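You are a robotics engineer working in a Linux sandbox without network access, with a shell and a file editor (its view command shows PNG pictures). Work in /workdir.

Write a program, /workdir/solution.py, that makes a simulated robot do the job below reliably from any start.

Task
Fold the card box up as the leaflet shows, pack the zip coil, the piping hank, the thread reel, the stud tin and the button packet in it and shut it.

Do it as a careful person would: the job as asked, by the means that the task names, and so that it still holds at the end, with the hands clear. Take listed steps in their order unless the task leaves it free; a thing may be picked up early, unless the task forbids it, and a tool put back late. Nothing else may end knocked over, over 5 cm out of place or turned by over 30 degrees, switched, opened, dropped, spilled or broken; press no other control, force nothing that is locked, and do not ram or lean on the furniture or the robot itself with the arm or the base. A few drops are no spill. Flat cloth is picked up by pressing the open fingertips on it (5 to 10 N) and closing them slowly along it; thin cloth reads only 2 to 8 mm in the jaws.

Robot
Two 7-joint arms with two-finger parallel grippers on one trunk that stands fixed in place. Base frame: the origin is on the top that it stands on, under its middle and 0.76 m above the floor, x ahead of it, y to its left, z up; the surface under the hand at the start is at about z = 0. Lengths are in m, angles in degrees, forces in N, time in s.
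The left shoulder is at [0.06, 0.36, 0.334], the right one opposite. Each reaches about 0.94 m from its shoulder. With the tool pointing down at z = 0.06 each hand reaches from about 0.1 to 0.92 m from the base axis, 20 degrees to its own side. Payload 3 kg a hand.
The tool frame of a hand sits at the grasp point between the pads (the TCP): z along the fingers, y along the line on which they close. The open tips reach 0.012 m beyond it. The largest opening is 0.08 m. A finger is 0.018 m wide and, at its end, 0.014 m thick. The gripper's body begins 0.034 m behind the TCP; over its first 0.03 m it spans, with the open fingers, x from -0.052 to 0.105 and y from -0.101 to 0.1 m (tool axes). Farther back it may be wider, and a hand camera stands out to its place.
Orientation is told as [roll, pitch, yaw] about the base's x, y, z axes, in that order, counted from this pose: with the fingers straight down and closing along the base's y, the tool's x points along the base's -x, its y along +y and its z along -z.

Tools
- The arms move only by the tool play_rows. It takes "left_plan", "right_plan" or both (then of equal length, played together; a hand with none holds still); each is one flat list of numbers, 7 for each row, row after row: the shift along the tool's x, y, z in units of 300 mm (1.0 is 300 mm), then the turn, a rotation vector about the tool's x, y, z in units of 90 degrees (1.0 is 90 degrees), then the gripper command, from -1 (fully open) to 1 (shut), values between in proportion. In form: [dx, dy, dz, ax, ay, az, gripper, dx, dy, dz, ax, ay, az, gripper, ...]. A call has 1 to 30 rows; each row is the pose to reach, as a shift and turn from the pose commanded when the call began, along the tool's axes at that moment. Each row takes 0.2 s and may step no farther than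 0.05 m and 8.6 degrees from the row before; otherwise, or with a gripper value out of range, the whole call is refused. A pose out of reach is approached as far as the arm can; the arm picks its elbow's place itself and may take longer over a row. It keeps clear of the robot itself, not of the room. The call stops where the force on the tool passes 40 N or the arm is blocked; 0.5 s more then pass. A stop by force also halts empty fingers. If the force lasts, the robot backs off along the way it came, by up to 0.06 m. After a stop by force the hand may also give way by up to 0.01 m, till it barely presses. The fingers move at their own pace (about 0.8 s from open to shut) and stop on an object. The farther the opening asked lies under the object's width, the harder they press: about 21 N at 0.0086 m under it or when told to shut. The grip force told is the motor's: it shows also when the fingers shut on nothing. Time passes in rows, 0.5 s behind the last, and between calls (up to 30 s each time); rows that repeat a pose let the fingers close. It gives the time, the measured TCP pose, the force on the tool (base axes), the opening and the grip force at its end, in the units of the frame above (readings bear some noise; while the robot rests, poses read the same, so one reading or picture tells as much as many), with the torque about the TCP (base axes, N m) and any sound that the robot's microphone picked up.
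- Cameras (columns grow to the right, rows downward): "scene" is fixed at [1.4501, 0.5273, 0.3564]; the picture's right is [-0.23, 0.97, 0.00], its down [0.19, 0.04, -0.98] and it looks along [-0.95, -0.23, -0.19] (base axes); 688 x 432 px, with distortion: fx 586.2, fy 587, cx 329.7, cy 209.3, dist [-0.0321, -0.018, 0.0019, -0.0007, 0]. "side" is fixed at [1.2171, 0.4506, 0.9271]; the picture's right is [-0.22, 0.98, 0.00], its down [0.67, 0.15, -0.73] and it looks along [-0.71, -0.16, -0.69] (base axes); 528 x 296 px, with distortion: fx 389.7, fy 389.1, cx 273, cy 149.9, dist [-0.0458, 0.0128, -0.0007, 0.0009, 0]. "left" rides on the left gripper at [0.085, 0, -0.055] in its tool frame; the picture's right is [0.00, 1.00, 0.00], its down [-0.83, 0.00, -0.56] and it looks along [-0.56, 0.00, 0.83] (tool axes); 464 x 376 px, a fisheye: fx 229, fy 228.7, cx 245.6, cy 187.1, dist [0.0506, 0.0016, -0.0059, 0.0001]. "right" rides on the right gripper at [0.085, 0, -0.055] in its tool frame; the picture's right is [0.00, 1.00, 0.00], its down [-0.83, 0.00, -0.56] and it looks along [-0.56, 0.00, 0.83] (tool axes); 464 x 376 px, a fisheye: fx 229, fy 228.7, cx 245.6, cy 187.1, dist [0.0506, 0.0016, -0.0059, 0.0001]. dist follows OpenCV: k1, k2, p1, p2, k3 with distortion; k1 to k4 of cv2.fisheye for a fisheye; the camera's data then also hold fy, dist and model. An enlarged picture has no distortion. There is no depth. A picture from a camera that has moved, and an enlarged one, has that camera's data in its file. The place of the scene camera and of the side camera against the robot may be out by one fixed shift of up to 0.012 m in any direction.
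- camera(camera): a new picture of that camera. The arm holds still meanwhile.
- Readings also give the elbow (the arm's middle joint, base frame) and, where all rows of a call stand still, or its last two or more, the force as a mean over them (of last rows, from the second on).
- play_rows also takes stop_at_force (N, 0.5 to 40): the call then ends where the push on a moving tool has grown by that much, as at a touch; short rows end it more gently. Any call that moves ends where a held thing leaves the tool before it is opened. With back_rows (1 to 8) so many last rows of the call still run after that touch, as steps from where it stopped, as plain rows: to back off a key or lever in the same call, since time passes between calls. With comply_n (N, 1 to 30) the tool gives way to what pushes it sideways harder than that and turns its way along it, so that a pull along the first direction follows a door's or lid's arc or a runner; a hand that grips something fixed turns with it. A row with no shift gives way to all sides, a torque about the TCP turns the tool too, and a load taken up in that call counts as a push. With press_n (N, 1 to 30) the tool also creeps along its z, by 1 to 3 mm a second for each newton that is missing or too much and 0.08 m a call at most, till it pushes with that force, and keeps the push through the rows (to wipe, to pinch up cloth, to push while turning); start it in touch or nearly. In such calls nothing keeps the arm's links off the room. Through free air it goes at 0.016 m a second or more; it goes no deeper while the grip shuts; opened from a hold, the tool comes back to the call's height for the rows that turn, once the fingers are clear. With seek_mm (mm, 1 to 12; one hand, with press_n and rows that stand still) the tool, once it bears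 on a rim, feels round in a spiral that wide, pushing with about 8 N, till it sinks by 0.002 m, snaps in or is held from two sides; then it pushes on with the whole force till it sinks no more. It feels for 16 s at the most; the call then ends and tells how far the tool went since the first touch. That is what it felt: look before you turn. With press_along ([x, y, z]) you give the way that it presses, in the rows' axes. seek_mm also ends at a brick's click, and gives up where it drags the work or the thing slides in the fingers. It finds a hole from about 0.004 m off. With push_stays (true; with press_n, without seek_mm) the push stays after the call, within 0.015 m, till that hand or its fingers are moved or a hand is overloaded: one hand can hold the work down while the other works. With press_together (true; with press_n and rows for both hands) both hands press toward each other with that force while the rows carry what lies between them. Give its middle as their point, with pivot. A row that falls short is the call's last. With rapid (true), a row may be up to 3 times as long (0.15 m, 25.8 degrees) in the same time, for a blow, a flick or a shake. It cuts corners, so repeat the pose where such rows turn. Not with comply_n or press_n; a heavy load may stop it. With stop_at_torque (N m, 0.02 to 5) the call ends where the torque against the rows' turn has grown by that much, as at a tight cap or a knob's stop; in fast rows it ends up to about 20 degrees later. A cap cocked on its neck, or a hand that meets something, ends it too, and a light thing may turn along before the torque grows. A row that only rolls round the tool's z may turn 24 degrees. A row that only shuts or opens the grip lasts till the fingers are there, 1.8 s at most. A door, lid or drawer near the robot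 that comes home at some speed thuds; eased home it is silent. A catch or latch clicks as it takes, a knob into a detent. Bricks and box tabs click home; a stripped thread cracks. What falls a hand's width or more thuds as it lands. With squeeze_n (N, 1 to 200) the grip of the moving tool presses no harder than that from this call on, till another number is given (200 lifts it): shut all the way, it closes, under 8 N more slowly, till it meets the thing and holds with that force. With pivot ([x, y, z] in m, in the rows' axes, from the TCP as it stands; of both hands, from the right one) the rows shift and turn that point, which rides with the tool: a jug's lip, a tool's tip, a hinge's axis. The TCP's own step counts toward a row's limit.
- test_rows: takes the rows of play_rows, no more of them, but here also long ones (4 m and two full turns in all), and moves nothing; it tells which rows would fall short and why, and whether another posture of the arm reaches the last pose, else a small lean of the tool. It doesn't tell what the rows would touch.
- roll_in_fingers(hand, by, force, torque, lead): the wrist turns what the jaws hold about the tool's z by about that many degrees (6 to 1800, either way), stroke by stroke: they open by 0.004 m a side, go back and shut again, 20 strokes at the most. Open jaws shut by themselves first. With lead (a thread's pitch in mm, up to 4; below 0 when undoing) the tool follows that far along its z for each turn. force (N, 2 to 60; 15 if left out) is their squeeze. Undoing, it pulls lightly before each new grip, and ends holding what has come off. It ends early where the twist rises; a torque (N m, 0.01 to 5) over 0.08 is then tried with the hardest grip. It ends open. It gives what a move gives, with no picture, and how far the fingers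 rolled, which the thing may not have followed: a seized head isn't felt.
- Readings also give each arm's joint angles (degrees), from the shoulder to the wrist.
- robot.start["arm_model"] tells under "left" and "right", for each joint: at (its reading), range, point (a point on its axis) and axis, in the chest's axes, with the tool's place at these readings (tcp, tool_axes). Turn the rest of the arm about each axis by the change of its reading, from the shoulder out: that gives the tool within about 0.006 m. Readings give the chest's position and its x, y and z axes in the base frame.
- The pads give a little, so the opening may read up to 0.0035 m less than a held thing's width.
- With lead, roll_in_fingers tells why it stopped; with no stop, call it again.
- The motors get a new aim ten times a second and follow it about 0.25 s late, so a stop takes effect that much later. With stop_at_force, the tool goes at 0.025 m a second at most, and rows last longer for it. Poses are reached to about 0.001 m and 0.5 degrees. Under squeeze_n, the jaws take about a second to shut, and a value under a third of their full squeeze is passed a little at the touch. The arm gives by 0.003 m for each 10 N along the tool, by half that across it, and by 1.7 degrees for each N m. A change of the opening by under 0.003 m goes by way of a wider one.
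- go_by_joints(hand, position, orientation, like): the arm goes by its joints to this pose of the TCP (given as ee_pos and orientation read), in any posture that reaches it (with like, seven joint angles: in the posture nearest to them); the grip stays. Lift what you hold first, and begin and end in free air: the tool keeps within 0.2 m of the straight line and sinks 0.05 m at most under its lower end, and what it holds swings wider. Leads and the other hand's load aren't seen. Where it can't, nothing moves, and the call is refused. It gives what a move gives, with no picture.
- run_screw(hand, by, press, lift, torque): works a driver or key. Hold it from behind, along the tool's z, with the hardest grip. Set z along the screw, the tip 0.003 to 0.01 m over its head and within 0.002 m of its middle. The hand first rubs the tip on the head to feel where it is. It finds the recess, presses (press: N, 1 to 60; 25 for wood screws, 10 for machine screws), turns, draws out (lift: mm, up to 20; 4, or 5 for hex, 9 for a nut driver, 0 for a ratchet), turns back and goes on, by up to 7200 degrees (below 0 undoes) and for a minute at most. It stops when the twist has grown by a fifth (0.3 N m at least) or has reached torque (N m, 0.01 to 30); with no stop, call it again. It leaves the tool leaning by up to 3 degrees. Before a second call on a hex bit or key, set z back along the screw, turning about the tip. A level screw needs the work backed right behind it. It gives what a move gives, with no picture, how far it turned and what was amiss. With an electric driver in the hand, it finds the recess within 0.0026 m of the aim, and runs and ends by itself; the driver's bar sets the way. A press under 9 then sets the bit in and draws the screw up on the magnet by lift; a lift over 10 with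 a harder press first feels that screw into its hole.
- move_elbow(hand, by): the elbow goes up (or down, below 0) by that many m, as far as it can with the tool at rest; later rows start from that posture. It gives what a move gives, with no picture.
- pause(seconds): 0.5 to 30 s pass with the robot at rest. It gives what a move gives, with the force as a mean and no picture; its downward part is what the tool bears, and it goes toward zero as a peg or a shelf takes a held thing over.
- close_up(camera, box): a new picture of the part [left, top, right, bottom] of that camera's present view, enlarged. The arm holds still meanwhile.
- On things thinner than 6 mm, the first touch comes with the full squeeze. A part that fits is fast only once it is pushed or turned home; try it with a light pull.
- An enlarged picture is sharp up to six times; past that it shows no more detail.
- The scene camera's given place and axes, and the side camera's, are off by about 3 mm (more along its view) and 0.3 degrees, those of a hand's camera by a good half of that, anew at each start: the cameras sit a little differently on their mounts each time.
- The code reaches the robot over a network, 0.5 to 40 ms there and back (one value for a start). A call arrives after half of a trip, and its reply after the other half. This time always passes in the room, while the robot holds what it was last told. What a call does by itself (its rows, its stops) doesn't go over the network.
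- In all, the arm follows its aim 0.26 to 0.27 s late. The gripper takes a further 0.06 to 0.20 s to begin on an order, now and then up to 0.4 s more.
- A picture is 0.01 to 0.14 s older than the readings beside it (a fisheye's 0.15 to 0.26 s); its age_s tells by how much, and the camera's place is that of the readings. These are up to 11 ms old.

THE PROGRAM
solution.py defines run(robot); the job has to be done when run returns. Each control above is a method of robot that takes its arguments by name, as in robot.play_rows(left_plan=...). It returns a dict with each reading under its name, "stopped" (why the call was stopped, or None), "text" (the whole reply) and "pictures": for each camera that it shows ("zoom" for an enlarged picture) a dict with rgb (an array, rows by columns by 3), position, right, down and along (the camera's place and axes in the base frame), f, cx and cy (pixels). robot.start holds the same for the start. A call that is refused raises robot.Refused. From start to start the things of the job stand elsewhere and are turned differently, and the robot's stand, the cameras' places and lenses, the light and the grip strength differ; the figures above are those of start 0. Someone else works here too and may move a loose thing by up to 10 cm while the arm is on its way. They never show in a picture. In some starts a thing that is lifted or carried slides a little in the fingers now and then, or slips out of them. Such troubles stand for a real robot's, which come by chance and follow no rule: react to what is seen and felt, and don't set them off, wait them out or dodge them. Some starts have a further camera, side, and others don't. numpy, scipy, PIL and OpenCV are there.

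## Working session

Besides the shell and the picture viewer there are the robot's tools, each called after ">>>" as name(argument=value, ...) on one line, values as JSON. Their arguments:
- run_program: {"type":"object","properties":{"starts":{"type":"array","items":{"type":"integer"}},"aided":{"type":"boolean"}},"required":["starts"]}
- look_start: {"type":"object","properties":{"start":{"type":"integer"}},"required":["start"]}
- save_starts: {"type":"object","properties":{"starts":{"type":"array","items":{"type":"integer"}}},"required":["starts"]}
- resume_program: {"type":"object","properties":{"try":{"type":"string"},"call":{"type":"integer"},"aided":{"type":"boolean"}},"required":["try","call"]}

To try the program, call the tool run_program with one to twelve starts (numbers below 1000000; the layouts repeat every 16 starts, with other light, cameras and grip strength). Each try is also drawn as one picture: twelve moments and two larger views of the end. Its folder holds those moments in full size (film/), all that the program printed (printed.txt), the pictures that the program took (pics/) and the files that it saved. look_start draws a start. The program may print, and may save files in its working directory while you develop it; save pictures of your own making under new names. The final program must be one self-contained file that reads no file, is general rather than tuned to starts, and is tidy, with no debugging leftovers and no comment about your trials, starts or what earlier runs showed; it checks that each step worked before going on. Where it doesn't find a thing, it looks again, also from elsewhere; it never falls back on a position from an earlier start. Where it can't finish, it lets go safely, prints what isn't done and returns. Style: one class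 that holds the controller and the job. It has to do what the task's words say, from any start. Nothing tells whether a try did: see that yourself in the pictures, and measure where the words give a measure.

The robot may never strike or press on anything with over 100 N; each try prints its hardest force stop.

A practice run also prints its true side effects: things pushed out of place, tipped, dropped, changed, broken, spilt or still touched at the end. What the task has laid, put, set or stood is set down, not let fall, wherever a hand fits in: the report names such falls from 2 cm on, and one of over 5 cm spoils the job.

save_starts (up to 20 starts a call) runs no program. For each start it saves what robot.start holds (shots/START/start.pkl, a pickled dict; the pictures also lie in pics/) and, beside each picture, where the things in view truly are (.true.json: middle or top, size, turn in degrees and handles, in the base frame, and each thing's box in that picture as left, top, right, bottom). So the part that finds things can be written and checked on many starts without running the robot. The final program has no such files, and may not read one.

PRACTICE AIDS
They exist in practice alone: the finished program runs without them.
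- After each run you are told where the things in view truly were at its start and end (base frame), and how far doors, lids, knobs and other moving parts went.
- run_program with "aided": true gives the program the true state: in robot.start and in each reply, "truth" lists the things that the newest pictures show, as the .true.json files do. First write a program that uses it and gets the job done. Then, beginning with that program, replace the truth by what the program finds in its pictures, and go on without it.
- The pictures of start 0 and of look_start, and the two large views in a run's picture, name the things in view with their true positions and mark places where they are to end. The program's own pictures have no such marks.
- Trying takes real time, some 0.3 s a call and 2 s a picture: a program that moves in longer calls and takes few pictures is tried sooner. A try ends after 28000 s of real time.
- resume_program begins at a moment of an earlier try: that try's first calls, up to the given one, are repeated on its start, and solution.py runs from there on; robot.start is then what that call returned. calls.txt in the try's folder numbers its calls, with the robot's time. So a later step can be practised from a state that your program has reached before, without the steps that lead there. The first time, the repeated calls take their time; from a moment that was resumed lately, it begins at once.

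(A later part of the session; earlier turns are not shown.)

>>> run_program(starts=[0,1,2,3,4,5,7,8,9,10,11,12], aided=true)

```text
start 0: the program crashed; ended at 601 s after 359 calls; force stops 0; side effects: none; picture: runs/067_start0/film.png
truly, at the start (base frame, m): card box middle [0.252, 0.255, 0.002], turned 87.0 degrees; zip coil middle [0.609, 0.349, 0.017], turned 171.0 degrees; card box inside top [0.251, 0.255, 0.003], turned 87.0 degrees; piping hank middle [0.595, 0.26, 0.016], turned 171.0 degrees; thread reel middle [0.528, 0.322, 0.018], turned 171.0 degrees; stud tin middle [0.512, 0.213, 0.015], turned 171.0 degrees; button packet middle [0.58, 0.166, 0.016], turned 171.0 degrees; card box right front ear middle [0.371, 0.377, 0.002], turned to -0.0 degrees (shut 90.0, open 0.0); card box right side middle [0.258, 0.383, 0.002], turned to 0.0 degrees (shut 90.0, open 0.0); card box left front ear middle [0.359, 0.122, 0.002], turned to -0.0 degrees (shut 90.0, open 0.0); card box inner wall middle [0.425, 0.247, 0.002], turned to -0.0 degrees (shut 90.0, open 0.0); card box wall top middle [0.395, 0.248, 0.002], turned to -0.0 degrees (shut 90.0, open 0.0); card box front wall middle [0.366, 0.249, 0.002], turned to -0.0 degrees (shut 90.0, open 0.0); leaflet middle [0.301, -0.117, 0.133], turned 172.0 degrees; notions tray middle [0.559, 0.266, 0.006], turned 171.0 degrees; card box right back ear middle [0.146, 0.388, 0.002], turned to 0.0 degrees (shut 90.0, open 0.0)
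truly, at the end (base frame, m): card box middle [0.371, 0.419, 0.002], turned 156.0 degrees; zip coil middle [0.609, 0.349, 0.017], turned 171.0 degrees; card box inside top [0.37, 0.417, 0.003], turned 156.0 degrees; piping hank middle [0.595, 0.26, 0.016], turned 171.0 degrees; thread reel middle [0.528, 0.322, 0.018], turned 171.0 degrees; stud tin middle [0.512, 0.213, 0.015], turned 171.0 degrees; button packet middle [0.58, 0.166, 0.016], turned 171.0 degrees; card box inner wall middle [0.41, 0.508, 0.066], turned to 32.1 degrees (shut 90.0, open 0.0); card box wall top middle [0.419, 0.527, 0.047], turned to 56.6 degrees (shut 90.0, open 0.0); card box front wall middle [0.412, 0.513, 0.023], turned to 51.8 degrees (shut 90.0, open 0.0); card box left front ear middle [0.471, 0.467, 0.028], turned to 87.0 degrees (shut 90.0, open 0.0); card box back wall middle [0.325, 0.315, 0.002], turned to -0.0 degrees (shut 90.0, open 0.0); card box lid middle [0.281, 0.217, 0.002], turned to 0.0 degrees (shut 90.0, open 0.0); card box right front ear middle [0.339, 0.526, 0.028], turned to 87.0 degrees (shut 90.0, open 0.0); card box right back ear middle [0.271, 0.373, 0.028], turned to 93.0 degrees (shut 90.0, open 0.0); card box left back ear middle [0.404, 0.315, 0.028], turned to 93.3 degrees (shut 90.0, open 0.0)
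truly, parts that move: card box right front ear turns from 90 (shut) to 0 (open) degrees: -0 at the start, -63.1 to 150.2 on the way, 87 at the end; card box right side turns from 90 (shut) to 0 (open) degrees: 0 at the start, 0 to 159.2 on the way, 89.5 at the end; card box left front ear turns from 90 (shut) to 0 (open) degrees: -0 at the start, -61.6 to 148.6 on the way, 87 at the end; card box inner wall turns from 90 (shut) to 0 (open) degrees: -0 at the start, -1 to 61.2 on the way, 32.1 at the end; card box wall top turns from 90 (shut) to 0 (open) degrees: -0 at the start, -0 to 98.2 on the way, 56.6 at the end; card box front wall turns from 90 (shut) to 0 (open) degrees: -0 at the start, -1.8 to 90.5 on the way, 51.8 at the end; card box right back ear turns from 90 (shut) to 0 (open) degrees: 0 at the start, -72.3 to 172 on the way, 93 at the end; card box back wall turns from 90 (shut) to 0 (open) degrees: -0 at the start, -6.4 to 1.2 on the way, -0 at the end
 ]
  left works, clear 0.017 [  0.   0. -90.] hold [-0.17   0.     0.015] [0. 0. 0.]
   peak F [-2.2  0.1  6.3] H [0.2 1.4 0.6] w 0.0244 FW:90 WT:97 IW:61 BW:-6 LFE:90 LBE:94 RFE:90 RBE:94 [ 0.376  0.43  66.   ]
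   t=492 cpu=42 FW:52 WT:57 IW:32 LS:90 LFE:87 LBE:94 RS:90 RFE:87 RBE:94 [ 0.376  0.433 67.   ]
fold the inner wall
  left works, clear 0.018 [  0.   0. -90.] hold [-0.17   0.     0.015] [0. 0. 0.]
  left works, clear 0.018 [  0.   0. -90.] hold [-0.17   0.     0.015] [0. 0. 0.]
   peak F [-0.2  0.2 -0.8] H [-0.1 -0.  -0.2] w 0.0357 FW:74 WT:64 IW:54 LFE:89 LBE:94 RFE:89 RBE:93 [ 0.376  0.432 67.   ]
   t=526 cpu=43 FW:52 WT:57 IW:32 LS:90 LFE:87 LBE:94 RS:90 RFE:87 RBE:93 [ 0.376  0.43  67.   ]
fold the inner wall
  left works, clear 0.018 [  0.   0. -90.] hold [-0.17   0.     0.015] [0. 0. 0.]
  left works, clear 0.018 [  0.   0. -90.] hold [-0.17   0.     0.015] [0. 0. 0.]
   peak F [ 0.2 -0.   0.3] H [ 0.4 -0.8  0.5] w 0.0377 FW:68 WT:61 IW:56 BW:-1 LFE:88 LBE:94 RFE:88 RBE:93 [ 0.371  0.421 66.   ]
   t=564 cpu=44 FW:52 WT:57 IW:32 LS:90 LFE:87 LBE:94 RS:90 RFE:87 RBE:93 [ 0.372  0.421 66.   ]
fold the inner wall
  left works, clear 0.018 [  0.   0. -90.] hold [-0.17   0.     0.015] [0. 0. 0.]
  left works, clear 0.018 [  0.   0. -90.] hold [-0.17   0.     0.015] [0. 0. 0.]
   peak F [-0.6  0.4 -0.1] H [ 0.3 -0.1 -1. ] w 0.0357 FW:74 WT:64 IW:54 LFE:89 LBE:93 RFE:89 RBE:93 [ 0.371  0.42  66.   ]
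   t=601 cpu=45 FW:52 WT:57 IW:32 LS:90 LFE:87 LBE:93 RS:90 RFE:87 RBE:93 [ 0.371  0.419 66.   ]
Traceback (most recent call last):
  File "solution.py", line 1444, in run
    try: b.update(); b.locate_box(); job(b)
                                     ~~~^^^
  File "solution.py", line 1448, in job
    for n, m in zip(names, names[1:] + [None]): b.fold(n, m)
                                                ~~~~~~^^^^^^
  File "solution.py", line 1357, in fold
    self.insist(f"fold the {name}", lambda: work(ahead), list(SPRUNG[name]), lambda: self.angles[name] > LEAST[name])
    ~~~~~~~~~~~^^^^^^^^^^^^^^^^^^^^^^^^^^^^^^^^^^^^^^^^^^^^^^^^^^^^^^^^^^^^^^^^^^^^^^^^^^^^^^^^^^^^^^^^^^^^^^^^^^^^^^
  File "solution.py", line 1351, in insist
    raise RuntimeError(f"it didn't manage to {task}")
RuntimeError: it didn't manage to fold the inner wall

start 1: the program crashed; ended at 652 s after 384 calls; force stops 3, the hardest at 44 N; side effects: none; picture: runs/067_start1/film.png
truly, at the start (base frame, m): card box middle [0.25, 0.243, 0.002], turned 95.0 degrees; zip coil middle [0.519, 0.179, 0.017], turned -3.0 degrees; card box inside top [0.248, 0.243, 0.003], turned 95.0 degrees; piping hank middle [0.524, 0.269, 0.016], turned -3.0 degrees; thread reel middle [0.597, 0.215, 0.018], turned -3.0 degrees; stud tin middle [0.601, 0.325, 0.015], turned -3.0 degrees; button packet middle [0.529, 0.364, 0.016], turned -3.0 degrees; card box right front ear middle [0.352, 0.379, 0.002], turned to -0.0 degrees (shut 90.0, open 0.0); leaflet middle [0.406, -0.085, 0.133], turned 166.0 degrees; card box right side middle [0.24, 0.371, 0.002], turned to 0.0 degrees (shut 90.0, open 0.0); card box wall top middle [0.393, 0.254, 0.002], turned to -0.0 degrees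 (shut 90.0, open 0.0); card box front wall middle [0.363, 0.252, 0.002], turned to -0.0 degrees (shut 90.0, open 0.0); card box inner wall middle [0.422, 0.257, 0.002], turned to -0.0 degrees (shut 90.0, open 0.0); card box left front ear middle [0.372, 0.124, 0.002], turned to -0.0 degrees (shut 90.0, open 0.0); notions tray middle [0.56, 0.267, 0.006], turned -3.0 degrees; card box right back ear middle [0.128, 0.362, 0.002], turned to 0.0 degrees (shut 90.0, open 0.0)
truly, at the end (base frame, m): card box middle [0.368, 0.432, 0.002], turned 163.0 degrees; zip coil middle [0.519, 0.179, 0.017], turned -3.0 degrees; card box inside top [0.368, 0.43, 0.003], turned 163.0 degrees; piping hank middle [0.524, 0.269, 0.016], turned -3.0 degrees; thread reel middle [0.597, 0.215, 0.018], turned -3.0 degrees; stud tin middle [0.601, 0.325, 0.015], turned -3.0 degrees; button packet middle [0.529, 0.364, 0.016], turned -3.0 degrees; card box inner wall middle [0.4, 0.531, 0.064], turned to 78.3 degrees (shut 90.0, open 0.0); card box wall top middle [0.405, 0.549, 0.045], turned to 13.1 degrees (shut 90.0, open 0.0); card box front wall middle [0.4, 0.531, 0.022], turned to 49.6 degrees (shut 90.0, open 0.0); card box right front ear middle [0.323, 0.538, 0.031], turned to 82.3 degrees (shut 90.0, open 0.0); card box left front ear middle [0.462, 0.491, 0.027], turned to 88.1 degrees (shut 90.0, open 0.0); card box back wall middle [0.334, 0.324, 0.002], turned to -0.8 degrees (shut 90.0, open 0.0); card box lid middle [0.302, 0.221, 0.002], turned to 0.6 degrees (shut 90.0, open 0.0); card box right back ear middle [0.272, 0.378, 0.031], turned to 94.5 degrees (shut 90.0, open 0.0); card box left back ear middle [0.412, 0.333, 0.028], turned to 93.8 degrees (shut 90.0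, open 0.0)
truly, parts that move: card box right front ear turns from 90 (shut) to 0 (open) degrees: -0 at the start, -33.3 to 150.2 on the way, 82.3 at the end; card box right side turns from 90 (shut) to 0 (open) degrees: 0 at the start, 0 to 148.7 on the way, 84.2 at the end; card box wall top turns from 90 (shut) to 0 (open) degrees: -0 at the start, -5.5 to 61.2 on the way, 13.1 at the end; card box front wall turns from 90 (shut) to 0 (open) degrees: -0 at the start, -0.6 to 91.2 on the way, 49.6 at the end; card box inner wall turns from 90 (shut) to 0 (open) degrees: -0 at the start, -0.4 to 132.3 on the way, 78.3 at the end; card box left front ear turns from 90 (shut) to 0 (open) degrees: -0 at the start, -74.8 to 149.3 on the way, 88.1 at the end; card box right back ear turns from 90 (shut) to 0 (open) degrees: 0 at the start, -35.5 to 172 on the way, 94.5 at the end; card box left side turns from 90 (shut) to 0 (open) degrees: 0 at the start, 0 to 160.8 on the way, 91.5 at the end
d the inner wall
  left works, clear 0.018 [  0.   0. -90.] hold [-0.17   0.     0.015] [0. 0. 0.]
   t=530 cpu=42 FW:51 WT:34 IW:71 LS:92 LFE:86 LBE:94 RS:84 RFE:82 RBE:95 [ 0.372  0.448 72.   ]
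  left works, clear 0.018 [  0.   0. -90.] hold [-0.23  -0.     0.015] [ 0.  0. 45.]
   peak F [-1.4 -0.9  2.4] H [0.9 0.2 0.8] w 0.0463 FW:88 WT:-5 IW:132 lid:-2 tuck:2 LS:87 LFE:89 RFE:89 [ 0.376  0.456 72.   ]
   t=562 cpu=43 FW:51 WT:12 IW:78 LS:87 LFE:85 LBE:94 RS:84 RFE:83 RBE:95 [ 0.372  0.448 72.   ]
fold the inner wall
  left works, clear 0.018 [  0.   0. -90.] hold [-0.23  -0.     0.015] [ 0.  0. 45.]
   t=576 cpu=44 FW:51 WT:12 IW:78 LS:92 LFE:89 LBE:94 RS:84 RFE:83 RBE:95 [ 0.372  0.448 72.   ]
   t=589 cpu=44 FW:50 WT:12 IW:78 LS:92 LFE:89 LBE:94 RS:84 RFE:82 RBE:94 [ 0.373  0.448 72.   ]
  left works, clear 0.018 [  0.   0. -90.] hold [-0.23  -0.     0.015] [ 0.  0. 45.]
STOP stopped in row 27 (left hand): the force on the tool passed its limit at 44
   t=612 cpu=44 FW:51 WT:13 IW:78 LS:92 LFE:88 LBE:94 RS:84 RFE:83 RBE:94 [ 0.372  0.446 72.   ]
fold the inner wall
  left works, clear 0.018 [  0.   0. -90.] hold [-0.23  -0.     0.015] [ 0.  0. 45.]
   t=628 cpu=45 FW:51 WT:13 IW:78 LS:92 LFE:88 LBE:94 RS:84 RFE:82 RBE:94 [ 0.372  0.445 72.   ]
  left works, clear 0.018 [  0.   0. -90.] hold [-0.17   0.     0.015] [0. 0. 0.]
STOP stopped in row 30 (left hand): the force on the tool passed its limit at 42
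   t=652 cpu=46 FW:50 WT:13 IW:78 LS:92 LFE:88 LBE:94 RS:84 RFE:82 RBE:94 [ 0.368  0.432 73.   ]
Traceback (most recent call last):
  File "solution.py", line 1444, in run
    try: b.update(); b.locate_box(); job(b)
                                     ~~~^^^
  File "solution.py", line 1448, in job
    for n, m in zip(names, names[1:] + [None]): b.fold(n, m)
                                                ~~~~~~^^^^^^
  File "solution.py", line 1357, in fold
    self.insist(f"fold the {name}", lambda: work(ahead), list(SPRUNG[name]), lambda: self.angles[name] > LEAST[name])
    ~~~~~~~~~~~^^^^^^^^^^^^^^^^^^^^^^^^^^^^^^^^^^^^^^^^^^^^^^^^^^^^^^^^^^^^^^^^^^^^^^^^^^^^^^^^^^^^^^^^^^^^^^^^^^^^^^
  File "solution.py", line 1351, in insist
    raise RuntimeError(f"it didn't manage to {task}")
RuntimeError: it didn't manage to fold the inner wall

start 2: the program crashed; ended at 611 s after 380 calls; force stops 2, the hardest at 42 N; side effects: none; picture: runs/067_start2/film.png
truly, at the start (base frame, m): card box middle [0.235, 0.299, 0.002], turned 91.0 degrees; zip coil middle [0.607, 0.293, 0.017], turned -179.0 degrees; card box inside top [0.233, 0.299, 0.003], turned 91.0 degrees; piping hank middle [0.609, 0.203, 0.016], turned -179.0 degrees; thread reel middle [0.532, 0.252, 0.018], turned -179.0 degrees; stud tin middle [0.536, 0.142, 0.015], turned -179.0 degrees; button packet middle [0.611, 0.108, 0.016], turned -179.0 degrees; card box right front ear middle [0.345, 0.429, 0.002], turned to -0.0 degrees (shut 90.0, open 0.0); notions tray middle [0.573, 0.203, 0.006], turned -179.0 degrees; card box inner wall middle [0.407, 0.302, 0.002], turned to -0.0 degrees (shut 90.0, open 0.0); card box wall top middle [0.378, 0.302, 0.002], turned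 to -0.0 degrees (shut 90.0, open 0.0); iron heat dial middle [0.92, -0.035, 0.087], turned to 0.0 degrees (shut 0.0, open 270.0); card box front wall middle [0.348, 0.301, 0.002], turned to -0.0 degrees (shut 90.0, open 0.0); leaflet middle [0.289, -0.112, 0.133], turned 171.0 degrees; card box right side middle [0.232, 0.427, 0.002], turned to -0.0 degrees (shut 90.0, open 0.0); iron middle [0.92, -0.02, 0.084], turned -90.0 degrees
truly, at the end (base frame, m): card box middle [0.328, 0.347, 0.002], turned -37.0 degrees; zip coil middle [0.607, 0.293, 0.017], turned -179.0 degrees; card box inside top [0.329, 0.348, 0.003], turned -37.0 degrees; piping hank middle [0.609, 0.203, 0.016], turned -179.0 degrees; thread reel middle [0.532, 0.252, 0.018], turned -179.0 degrees; stud tin middle [0.536, 0.142, 0.015], turned -179.0 degrees; button packet middle [0.611, 0.108, 0.016], turned -179.0 degrees; card box inner wall middle [0.266, 0.264, 0.067], turned to 63.3 degrees (shut 90.0, open 0.0); card box wall top middle [0.255, 0.25, 0.046], turned to 22.8 degrees (shut 90.0, open 0.0); card box front wall middle [0.266, 0.264, 0.022], turned to 50.6 degrees (shut 90.0, open 0.0); card box right back ear middle [0.437, 0.367, 0.031], turned to 92.7 degrees (shut 90.0, open 0.0); card box right front ear middle [0.336, 0.232, 0.031], turned to 82.3 degrees (shut 90.0, open 0.0); card box left front ear middle [0.217, 0.322, 0.029], turned to 85.1 degrees (shut 90.0, open 0.0); card box back wall middle [0.396, 0.437, 0.002], turned to -0.1 degrees (shut 90.0, open 0.0); card box right lid wing middle [0.557, 0.456, 0.002], turned to 1.3 degrees (shut 90.0, open 0.0); card box lid middle [0.46, 0.524, 0.002], turned to 0.1 degrees (shut 90.0, open 0.0)
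truly, parts that move: card box right front ear turns from 90 (shut) to 0 (open) degrees: -0 at the start, -29.5 to 150 on the way, 82.3 at the end; card box inner wall turns from 90 (shut) to 0 (open) degrees: -0 at the start, -0 to 122 on the way, 63.3 at the end; card box wall top turns from 90 (shut) to 0 (open) degrees: -0 at the start, -0.3 to 60.8 on the way, 22.8 at the end; iron heat dial turns from 0 (shut) to 270 (open) degrees: 0 at the start, 0 to 0 on the way, 0 at the end; card box front wall turns from 90 (shut) to 0 (open) degrees: -0 at the start, -3.5 to 91.7 on the way, 50.6 at the end; card box right side turns from 90 (shut) to 0 (open) degrees: -0 at the start, -0 to 147.2 on the way, 83.9 at the end; card box right back ear turns from 90 (shut) to 0 (open) degrees: 0 at the start, -32 to 172 on the way, 92.7 at the end; card box back wall turns from 90 (shut) to 0 (open) degrees: -0 at the start, -7.5 to 2.2 on the way, -0.1 at the end
  0.018] [  0. -20.   0.]
STOP stopped in row 4 (right hand): the held thing left the tool; the commanded 
STOP stopped in row 11 (right hand): the held thing left the tool; the commanded
   peak F [-0.9 -0.1  1.9] H [-0.1 -0.3  0. ] w 0.0109 FW:90 WT:58 IW:121 BW:2 LFE:90 RW:1 RFE:90 RBE:93 [   0.315    0.327 -127.   ]
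   t=533 cpu=30 FW:51 WT:34 IW:72 LS:90 LFE:86 LBE:93 RS:84 RFE:83 RBE:93 [   0.314    0.326 -127.   ]
fold the inner wall
  right works, clear 0.015 [  0.   0. -90.] hold [-0.166  0.06   0.018] [  0. -20.   0.]
   t=544 cpu=31 FW:50 WT:34 IW:72 LS:90 LFE:86 LBE:93 RS:84 RFE:82 RBE:93 [   0.314    0.327 -127.   ]
  right works, clear 0.018 [  0.   0. -90.] hold [-0.166  0.06   0.018] [  0. -20.   0.]
STOP stopped in row 4 (right hand): the held thing left the tool; the commanded 
   peak F [-1.8 -0.4  0. ] H [ 1.7 -0.1  1.6] w 0.0333 FW:89 WT:28 IW:122 BW:-8 LFE:90 RW:3 RFE:90 RBE:93 [   0.309    0.32  -127.   ]
   t=575 cpu=31 FW:51 WT:31 IW:72 LS:90 LFE:86 LBE:93 RS:84 RFE:83 RBE:93 [   0.313    0.326 -127.   ]
fold the inner wall
  right works, clear 0.018 [  0.   0. -90.] hold [-0.166  0.06   0.018] [  0. -20.   0.]
   t=589 cpu=32 FW:50 WT:31 IW:72 LS:90 LFE:86 LBE:93 RS:84 RFE:82 RBE:93 [   0.313    0.326 -127.   ]
  right works, clear 0.018 [  0.   0. -90.] hold [-0.166  0.06   0.018] [  0. -20.   0.]
STOP stopped in row 5 (right hand): the force on the tool passed its limit at 41
   t=611 cpu=32 FW:51 WT:23 IW:63 LS:90 LFE:85 LBE:93 RS:84 RFE:82 RBE:93 [   0.328    0.347 -127.   ]
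Traceback (most recent call last):
  File "solution.py", line 1444, in run
    try: b.update(); b.locate_box(); job(b)
                                     ~~~^^^
  File "solution.py", line 1448, in job
    for n, m in zip(names, names[1:] + [None]): b.fold(n, m)
                                                ~~~~~~^^^^^^
  File "solution.py", line 1357, in fold
    self.insist(f"fold the {name}", lambda: work(ahead), list(SPRUNG[name]), lambda: self.angles[name] > LEAST[name])
    ~~~~~~~~~~~^^^^^^^^^^^^^^^^^^^^^^^^^^^^^^^^^^^^^^^^^^^^^^^^^^^^^^^^^^^^^^^^^^^^^^^^^^^^^^^^^^^^^^^^^^^^^^^^^^^^^^
  File "solution.py", line 1351, in insist
    raise RuntimeError(f"it didn't manage to {task}")
RuntimeError: it didn't manage to fold the inner wall

start 3: the program crashed; ended at 526 s after 308 calls; force stops 2, the hardest at 41 N; side effects: none; picture: runs/067_start3/film.png
truly, at the start (base frame, m): card box middle [0.242, 0.189, 0.002], turned 101.0 degrees; zip coil middle [0.516, 0.099, 0.017], turned -5.0 degrees; card box inside top [0.24, 0.189, 0.003], turned 101.0 degrees; piping hank middle [0.524, 0.188, 0.016], turned -5.0 degrees; thread reel middle [0.595, 0.132, 0.018], turned -5.0 degrees; stud tin middle [0.602, 0.242, 0.015], turned -5.0 degrees; button packet middle [0.531, 0.283, 0.016], turned -5.0 degrees; card box right front ear middle [0.329, 0.336, 0.002], turned to -0.0 degrees (shut 90.0, open 0.0); iron heat dial middle [0.92, -0.035, 0.087], turned to 0.0 degrees (shut 0.0, open 270.0); swivel cord sleeve middle [0.92, -0.158, 0.094], turned to 0.0 degrees (shut 0.0, open 360.0); iron middle [0.92, -0.02, 0.084], turned -90.0 degrees; card box inner wall middle [0.412, 0.221, 0.002], turned to -0.0 degrees (shut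 90.0, open 0.0); leaflet middle [0.35, -0.107, 0.133], turned -175.0 degrees; card box wall top middle [0.383, 0.216, 0.002], turned to -0.0 degrees (shut 90.0, open 0.0); notions tray middle [0.559, 0.185, 0.006], turned -5.0 degrees; card box front wall middle [0.353, 0.21, 0.002], turned to -0.0 degrees (shut 90.0, open 0.0)
truly, at the end (base frame, m): card box middle [0.287, 0.269, 0.002], turned -23.0 degrees; zip coil middle [0.516, 0.099, 0.017], turned -5.0 degrees; card box inside top [0.288, 0.271, 0.003], turned -23.0 degrees; piping hank middle [0.524, 0.188, 0.016], turned -5.0 degrees; thread reel middle [0.595, 0.132, 0.018], turned -5.0 degrees; stud tin middle [0.602, 0.242, 0.015], turned -5.0 degrees; button packet middle [0.531, 0.283, 0.016], turned -5.0 degrees; card box inner wall middle [0.249, 0.18, 0.062], turned to 54.1 degrees (shut 90.0, open 0.0); card box wall top middle [0.24, 0.159, 0.046], turned to 45.8 degrees (shut 90.0, open 0.0); card box front wall middle [0.246, 0.174, 0.022], turned to 50.7 degrees (shut 90.0, open 0.0); card box left front ear middle [0.187, 0.22, 0.028], turned to 87.0 degrees (shut 90.0, open 0.0); card box right front ear middle [0.32, 0.163, 0.028], turned to 87.1 degrees (shut 90.0, open 0.0); card box back wall middle [0.332, 0.373, 0.002], turned to 0.1 degrees (shut 90.0, open 0.0); card box lid middle [0.375, 0.472, 0.002], turned to -0.2 degrees (shut 90.0, open 0.0); card box left back ear middle [0.253, 0.372, 0.028], turned to 93.9 degrees (shut 90.0, open 0.0); card box right back ear middle [0.386, 0.316, 0.028], turned to 93.3 degrees (shut 90.0, open 0.0)
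truly, parts that move: card box right front ear turns from 90 (shut) to 0 (open) degrees: -0 at the start, -67 to 148.2 on the way, 87.1 at the end; iron heat dial turns from 0 (shut) to 270 (open) degrees: 0 at the start, 0 to 0 on the way, 0 at the end; swivel cord sleeve turns from 0 (shut) to 360 (open) degrees: 0 at the start, 0 to 0 on the way, 0 at the end; card box inner wall turns from 90 (shut) to 0 (open) degrees: -0 at the start, -0.6 to 93.4 on the way, 54.1 at the end; card box wall top turns from 90 (shut) to 0 (open) degrees: -0 at the start, -0.3 to 97.6 on the way, 45.8 at the end; card box front wall turns from 90 (shut) to 0 (open) degrees: -0 at the start, -2 to 91.1 on the way, 50.7 at the end; card box left front ear turns from 90 (shut) to 0 (open) degrees: -0 at the start, -61.8 to 149.7 on the way, 87 at the end; card box left side turns from 90 (shut) to 0 (open) degrees: 0 at the start, 0 to 158.3 on the way, 89.6 at the end
F [0.7 1.1 4.5] H [-0.3 -0.   0.4] w 0.0201 FW:90 WT:78 IW:89 LFE:90 LBE:94 RFE:90 RBE:94 [   0.282    0.26  -114.   ]
   t=430 cpu=33 FW:52 WT:55 IW:47 LS:80 LFE:87 LBE:94 RS:92 RFE:88 RBE:94 [   0.282    0.26  -114.   ]
fold the inner wall
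  right works, clear 0.018 [ 0.  0. 90.] hold [-0.167 -0.003  0.018] [  0.  20. 135.]
  right works, clear 0.018 [ 0.  0. 90.] hold [-0.167 -0.003  0.018] [  0.  20. 135.]
   peak F [-2.9  0.3 12.6] H [-0.2  0.4 -0.7] w 0.0527 FW:77 WT:42 IW:81 BW:-3 lid:-1 LFE:89 LBE:94 RFE:89 RBE:93 [   0.281    0.259 -114.   ]
   t=458 cpu=34 FW:46 WT:52 IW:47 LS:80 LFE:86 LBE:94 RS:92 RFE:87 RBE:93 [   0.284    0.264 -114.   ]
fold the inner wall
  right works, clear 0.018 [ 0.  0. 90.] hold [-0.167 -0.003  0.018] [  0.  20. 135.]
  right works, clear 0.018 [ 0.  0. 90.] hold [-0.167 -0.003  0.018] [  0.  20. 135.]
   peak F [-3.6  0.3 16.8] H [1.4 0.3 2. ] w 0.0516 FW:80 WT:39 IW:89 BW:-6 lid:-1 LFE:89 LBE:94 RFE:89 RBE:93 [   0.283    0.26  -114.   ]
   t=489 cpu=35 FW:48 WT:49 IW:51 LS:80 LFE:87 LBE:94 RS:92 RFE:87 RBE:93 [   0.286    0.267 -114.   ]
fold the inner wall
  right works, clear 0.018 [ 0.  0. 90.] hold [-0.167 -0.003  0.018] [  0.  20. 135.]
  right works, clear 0.018 [ 0.  0. 90.] hold [-0.167 -0.003  0.018] [  0.  20. 135.]
   peak F [-4.7  0.2 16.4] H [0.9 0.6 1.7] w 0.0507 FW:82 WT:38 IW:93 BW:-7 lid:-1 LFE:89 LBE:94 RFE:89 RBE:93 [   0.284    0.263 -114.   ]
   t=525 cpu=36 FW:51 WT:46 IW:54 LS:80 LFE:87 LBE:94 RS:92 RFE:87 RBE:93 [   0.287    0.269 -113.   ]
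Traceback (most recent call last):
  File "solution.py", line 1444, in run
    try: b.update(); b.locate_box(); job(b)
                                     ~~~^^^
  File "solution.py", line 1448, in job
    for n, m in zip(names, names[1:] + [None]): b.fold(n, m)
                                                ~~~~~~^^^^^^
  File "solution.py", line 1357, in fold
    self.insist(f"fold the {name}", lambda: work(ahead), list(SPRUNG[name]), lambda: self.angles[name] > LEAST[name])
    ~~~~~~~~~~~^^^^^^^^^^^^^^^^^^^^^^^^^^^^^^^^^^^^^^^^^^^^^^^^^^^^^^^^^^^^^^^^^^^^^^^^^^^^^^^^^^^^^^^^^^^^^^^^^^^^^^
  File "solution.py", line 1351, in insist
    raise RuntimeError(f"it didn't manage to {task}")
RuntimeError: it didn't manage to fold the inner wall

start 4: the program crashed; ended at 786 s after 469 calls; force stops 2, the hardest at 41 N; side effects: none; picture: runs/067_start4/film.png
truly, at the start (base frame, m): card box middle [0.279, 0.179, 0.002], turned 112.0 degrees; zip coil middle [0.6, 0.366, 0.017], turned -175.0 degrees; card box inside top [0.278, 0.178, 0.003], turned 112.0 degrees; piping hank middle [0.607, 0.276, 0.016], turned -175.0 degrees; thread reel middle [0.527, 0.32, 0.018], turned -175.0 degrees; stud tin middle [0.538, 0.211, 0.015], turned -175.0 degrees; button packet middle [0.615, 0.182, 0.016], turned -175.0 degrees; card box right front ear middle [0.335, 0.34, 0.002], turned to -0.0 degrees (shut 90.0, open 0.0); card box inner wall middle [0.439, 0.245, 0.002], turned to -0.0 degrees (shut 90.0, open 0.0); card box wall top middle [0.412, 0.233, 0.002], turned to -0.0 degrees (shut 90.0, open 0.0); card box front wall middle [0.384, 0.222, 0.002], turned to -0.0 degrees (shut 90.0, open 0.0); card box right side middle [0.231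, 0.297, 0.002], turned to 0.0 degrees (shut 90.0, open 0.0); leaflet middle [0.391, -0.145, 0.133], turned 172.0 degrees; card box left front ear middle [0.432, 0.103, 0.002], turned to -0.0 degrees (shut 90.0, open 0.0); notions tray middle [0.571, 0.274, 0.006], turned -175.0 degrees; iron heat dial middle [0.92, -0.035, 0.087], turned to 0.0 degrees (shut 0.0, open 270.0)
truly, at the end (base frame, m): card box middle [0.346, 0.409, 0.002], turned 168.0 degrees; zip coil middle [0.6, 0.366, 0.017], turned -175.0 degrees; card box inside top [0.346, 0.408, 0.003], turned 168.0 degrees; piping hank middle [0.607, 0.276, 0.016], turned -175.0 degrees; thread reel middle [0.527, 0.32, 0.018], turned -175.0 degrees; stud tin middle [0.538, 0.211, 0.015], turned -175.0 degrees; button packet middle [0.615, 0.182, 0.016], turned -175.0 degrees; card box front wall middle [0.37, 0.519, 0.008], turned to 14.0 degrees (shut 90.0, open 0.0); card box wall top middle [0.376, 0.547, 0.016], turned to 11.0 degrees (shut 90.0, open 0.0); card box left front ear middle [0.437, 0.482, 0.029], turned to 75.9 degrees (shut 90.0, open 0.0); card box lid middle [0.3, 0.193, 0.002], turned to -0.1 degrees (shut 90.0, open 0.0); card box right front ear middle [0.292, 0.515, 0.03], turned to 73.2 degrees (shut 90.0, open 0.0); card box inner wall middle [0.382, 0.574, 0.028], turned to -0.8 degrees (shut 90.0, open 0.0); card box lid flap middle [0.279, 0.092, 0.002], turned to 1.4 degrees (shut 90.0, open 0.0); card box back wall middle [0.323, 0.299, 0.002], turned to -0.1 degrees (shut 90.0, open 0.0); card box left side middle [0.446, 0.388, 0.028], turned to 88.6 degrees (shut 90.0, open 0.0)
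truly, parts that move: card box right front ear turns from 90 (shut) to 0 (open) degrees: -0 at the start, -46 to 149.9 on the way, 73.2 at the end; card box inner wall turns from 90 (shut) to 0 (open) degrees: -0 at the start, -1.8 to 14.6 on the way, -0.8 at the end; card box wall top turns from 90 (shut) to 0 (open) degrees: -0 at the start, -0.2 to 28.2 on the way, 11 at the end; card box front wall turns from 90 (shut) to 0 (open) degrees: -0 at the start, -1.8 to 84.5 on the way, 14 at the end; card box right side turns from 90 (shut) to 0 (open) degrees: 0 at the start, 0 to 151 on the way, 86.3 at the end; card box left front ear turns from 90 (shut) to 0 (open) degrees: -0 at the start, -70.9 to 149.9 on the way, 75.9 at the end; iron heat dial turns from 0 (shut) to 270 (open) degrees: 0 at the start, 0 to 0 on the way, 0 at the end; card box left side turns from 90 (shut) to 0 (open) degrees: 0 at the start, 0 to 158.8 on the way, 88.6 at the end
 RFE:75 RBE:94 [  0.363   0.241 -89.   ]
  right works, clear 0.018 [ 0.  0. 90.] hold [-0.166 -0.     0.018] [  0. -20.   0.]
   peak F [-1.1 -0.1  0.1] H [ 0.2 -0.9  0. ] w 0.0 FW:15 WT:11 LFE:76 LBE:95 RFE:75 RBE:94 [  0.363   0.241 -89.   ]
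   t=616 cpu=48 FW:15 WT:11 IW:40 LS:89 LFE:76 LBE:95 RS:86 RFE:75 RBE:94 [  0.358   0.201 -85.   ]
fold the inner wall
  slide [  0.358   0.201 -85.   ] -> [  0.36   0.25 -90.  ] room 0.006 cpu=53
   at [  0.362   0.25  -90.   ]
  right works, clear 0.018 [ 0.  0. 90.] hold [-0.166 -0.     0.018] [  0. -20.   0.]
   t=645 cpu=54 FW:15 WT:11 IW:40 LS:89 LFE:76 LBE:95 RS:86 RFE:75 RBE:94 [  0.36   0.25 -90.  ]
  right works, clear 0.018 [ 0.  0. 90.] hold [-0.166 -0.     0.018] [  0. -20.   0.]
   peak F [-0.4 -0.6 -1.1] H [-0.1  0.  -0.1] w 0.0001 FW:15 WT:11 LFE:76 LBE:95 RFE:75 RBE:94 [  0.36   0.25 -90.  ]
   t=691 cpu=55 FW:14 WT:11 LS:89 LFE:76 LBE:95 RS:86 RFE:75 RBE:94 [  0.355   0.212 -87.   ]
fold the inner wall
  slide [  0.355   0.212 -87.   ] -> [ 0.345  0.415 78.   ] room 0.006 cpu=63
   at [ 0.346  0.415 78.   ]
  left works, clear 0.018 [  0.   0. -90.] hold [-0.23   0.     0.015] [0. 0. 0.]
   t=734 cpu=64 FW:14 WT:11 LS:89 LFE:76 LBE:95 RS:86 RFE:73 RBE:94 [ 0.347  0.414 78.   ]
  left works, clear 0.018 [  0.   0. -90.] hold [-0.23   0.     0.015] [0. 0. 0.]
   peak F [ 0.  -0.1  0.2] H [-0.1 -0.7 -0.5] w 0.0 FW:14 WT:11 LFE:76 RFE:73 [ 0.347  0.416 78.   ]
   t=786 cpu=65 FW:14 WT:11 LS:89 LFE:76 LBE:95 RS:86 RFE:73 RBE:94 [ 0.346  0.409 78.   ]
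Traceback (most recent call last):
  File "solution.py", line 1444, in run
    try: b.update(); b.locate_box(); job(b)
                                     ~~~^^^
  File "solution.py", line 1448, in job
    for n, m in zip(names, names[1:] + [None]): b.fold(n, m)
                                                ~~~~~~^^^^^^
  File "solution.py", line 1357, in fold
    self.insist(f"fold the {name}", lambda: work(ahead), list(SPRUNG[name]), lambda: self.angles[name] > LEAST[name])
    ~~~~~~~~~~~^^^^^^^^^^^^^^^^^^^^^^^^^^^^^^^^^^^^^^^^^^^^^^^^^^^^^^^^^^^^^^^^^^^^^^^^^^^^^^^^^^^^^^^^^^^^^^^^^^^^^^
  File "solution.py", line 1351, in insist
    raise RuntimeError(f"it didn't manage to {task}")
RuntimeError: it didn't manage to fold the inner wall

start 5: the program crashed; ended at 602 s after 363 calls; force stops 4, the hardest at 49 N; side effects: none; picture: runs/067_start5/film.png
truly, at the start (base frame, m): card box middle [0.252, 0.215, 0.002], turned 62.0 degrees; zip coil middle [0.52, 0.127, 0.017], turned 2.0 degrees; card box inside top [0.25, 0.216, 0.003], turned 62.0 degrees; piping hank middle [0.517, 0.217, 0.016], turned 2.0 degrees; thread reel middle [0.594, 0.169, 0.018], turned 2.0 degrees; stud tin middle [0.589, 0.279, 0.015], turned 2.0 degrees; button packet middle [0.513, 0.312, 0.016], turned 2.0 degrees; card box inner wall middle [0.405, 0.136, 0.002], turned to -0.0 degrees (shut 90.0, open 0.0); notions tray middle [0.553, 0.218, 0.006], turned 2.0 degrees; card box wall top middle [0.379, 0.149, 0.002], turned to -0.0 degrees (shut 90.0, open 0.0); card box right side middle [0.311, 0.329, 0.002], turned to 0.0 degrees (shut 90.0, open 0.0); card box right front ear middle [0.411, 0.277, 0.002], turned to -0.0 degrees (shut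 90.0, open 0.0); leaflet middle [0.313, -0.113, 0.133], turned 166.0 degrees; card box front wall middle [0.352, 0.163, 0.002], turned to -0.0 degrees (shut 90.0, open 0.0); card box left front ear middle [0.292, 0.05, 0.002], turned to -0.0 degrees (shut 90.0, open 0.0); card box right back ear middle [0.211, 0.381, 0.002], turned to 0.0 degrees (shut 90.0, open 0.0)
truly, at the end (base frame, m): card box middle [0.287, 0.301, 0.002], turned -30.0 degrees; zip coil middle [0.52, 0.127, 0.017], turned 2.0 degrees; card box inside top [0.288, 0.303, 0.003], turned -30.0 degrees; piping hank middle [0.517, 0.217, 0.016], turned 2.0 degrees; thread reel middle [0.594, 0.169, 0.018], turned 2.0 degrees; stud tin middle [0.589, 0.279, 0.015], turned 2.0 degrees; button packet middle [0.513, 0.312, 0.016], turned 2.0 degrees; card box inner wall middle [0.242, 0.225, 0.069], turned to 1.6 degrees (shut 90.0, open 0.0); card box wall top middle [0.231, 0.206, 0.05], turned to 77.4 degrees (shut 90.0, open 0.0); card box front wall middle [0.236, 0.215, 0.025], turned to 60.4 degrees (shut 90.0, open 0.0); card box left front ear middle [0.185, 0.271, 0.028], turned to 101.7 degrees (shut 90.0, open 0.0); card box right front ear middle [0.313, 0.196, 0.031], turned to 101.8 degrees (shut 90.0, open 0.0); card box right back ear middle [0.393, 0.333, 0.031], turned to 94.3 degrees (shut 90.0, open 0.0); card box lid middle [0.399, 0.492, 0.002], turned to -0.0 degrees (shut 90.0, open 0.0); card box right lid wing middle [0.502, 0.435, 0.002], turned to 0.3 degrees (shut 90.0, open 0.0); card box back wall middle [0.344, 0.399, 0.002], turned to -0.0 degrees (shut 90.0, open 0.0)
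truly, parts that move: card box inner wall turns from 90 (shut) to 0 (open) degrees: -0 at the start, -1.6 to 14.9 on the way, 1.6 at the end; card box wall top turns from 90 (shut) to 0 (open) degrees: -0 at the start, -0.3 to 133.8 on the way, 77.4 at the end; card box right side turns from 90 (shut) to 0 (open) degrees: 0 at the start, 0 to 148.5 on the way, 83.9 at the end; card box right front ear turns from 90 (shut) to 0 (open) degrees: -0 at the start, -32.8 to 149.5 on the way, 101.8 at the end; card box front wall turns from 90 (shut) to 0 (open) degrees: -0 at the start, -0.8 to 107.3 on the way, 60.4 at the end; card box left front ear turns from 90 (shut) to 0 (open) degrees: -0 at the start, -62.6 to 172 on the way, 101.7 at the end; card box right back ear turns from 90 (shut) to 0 (open) degrees: 0 at the start, -38.2 to 172 on the way, 94.3 at the end; card box left side turns from 90 (shut) to 0 (open) degrees: 0 at the start, 0 to 158.5 on the way, 90.4 at the end
  0. -90.] hold [-0.115  0.06   0.018] [  0.  35. 180.]
   t=480 cpu=45 FW:60 WT:77 IW:2 LS:72 LFE:102 LBE:95 RS:84 RFE:102 RBE:94 [   0.342    0.305 -102.   ]
  right works, clear 0.010 [  0.   0. -90.] hold [-0.115  0.06   0.018] [  0.  35. 180.]
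STOP stopped in row 3 (right hand): the force on the tool passed its limit at 43
   t=503 cpu=45 FW:60 WT:77 IW:2 LS:91 LFE:102 LBE:95 RS:84 RFE:102 RBE:94 [   0.342    0.306 -102.   ]
fold the inner wall
  right works, clear 0.010 [  0.   0. -90.] hold [-0.115  0.06   0.018] [  0.  35. 180.]
   t=521 cpu=46 FW:60 WT:77 IW:2 LS:91 LFE:102 LBE:95 RS:84 RFE:102 RBE:94 [   0.341    0.305 -102.   ]
  slide [   0.341    0.305 -102.   ] -> [   0.285    0.295 -120.   ] room 0.017 cpu=49
   at [   0.286    0.296 -120.   ]
  right works, clear 0.018 [  0.   0. -90.] hold [-0.17   0.06   0.018] [  0.  35. 180.]
STOP stopped in row 3 (right hand): the force on the tool passed its limit at 49
   t=560 cpu=51 FW:60 WT:77 IW:2 LS:91 LFE:102 LBE:95 RS:84 RFE:102 RBE:94 [   0.287    0.3   -120.   ]
fold the inner wall
  right works, clear 0.018 [  0.   0. -90.] hold [-0.17   0.06   0.018] [  0.  35. 180.]
   t=575 cpu=51 FW:60 WT:77 IW:2 LS:91 LFE:102 LBE:95 RS:84 RFE:102 RBE:94 [   0.286    0.3   -120.   ]
  right works, clear 0.018 [  0.   0. -90.] hold [-0.17   0.06   0.018] [  0.  35. 180.]
STOP stopped in row 3 (right hand): the force on the tool passed its limit at 46
   t=602 cpu=52 FW:60 WT:77 IW:2 LS:91 LFE:102 LBE:95 RS:84 RFE:102 RBE:94 [   0.287    0.301 -120.   ]
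Traceback (most recent call last):
  File "solution.py", line 1444, in run
    try: b.update(); b.locate_box(); job(b)
                                     ~~~^^^
  File "solution.py", line 1448, in job
    for n, m in zip(names, names[1:] + [None]): b.fold(n, m)
                                                ~~~~~~^^^^^^
  File "solution.py", line 1357, in fold
    self.insist(f"fold the {name}", lambda: work(ahead), list(SPRUNG[name]), lambda: self.angles[name] > LEAST[name])
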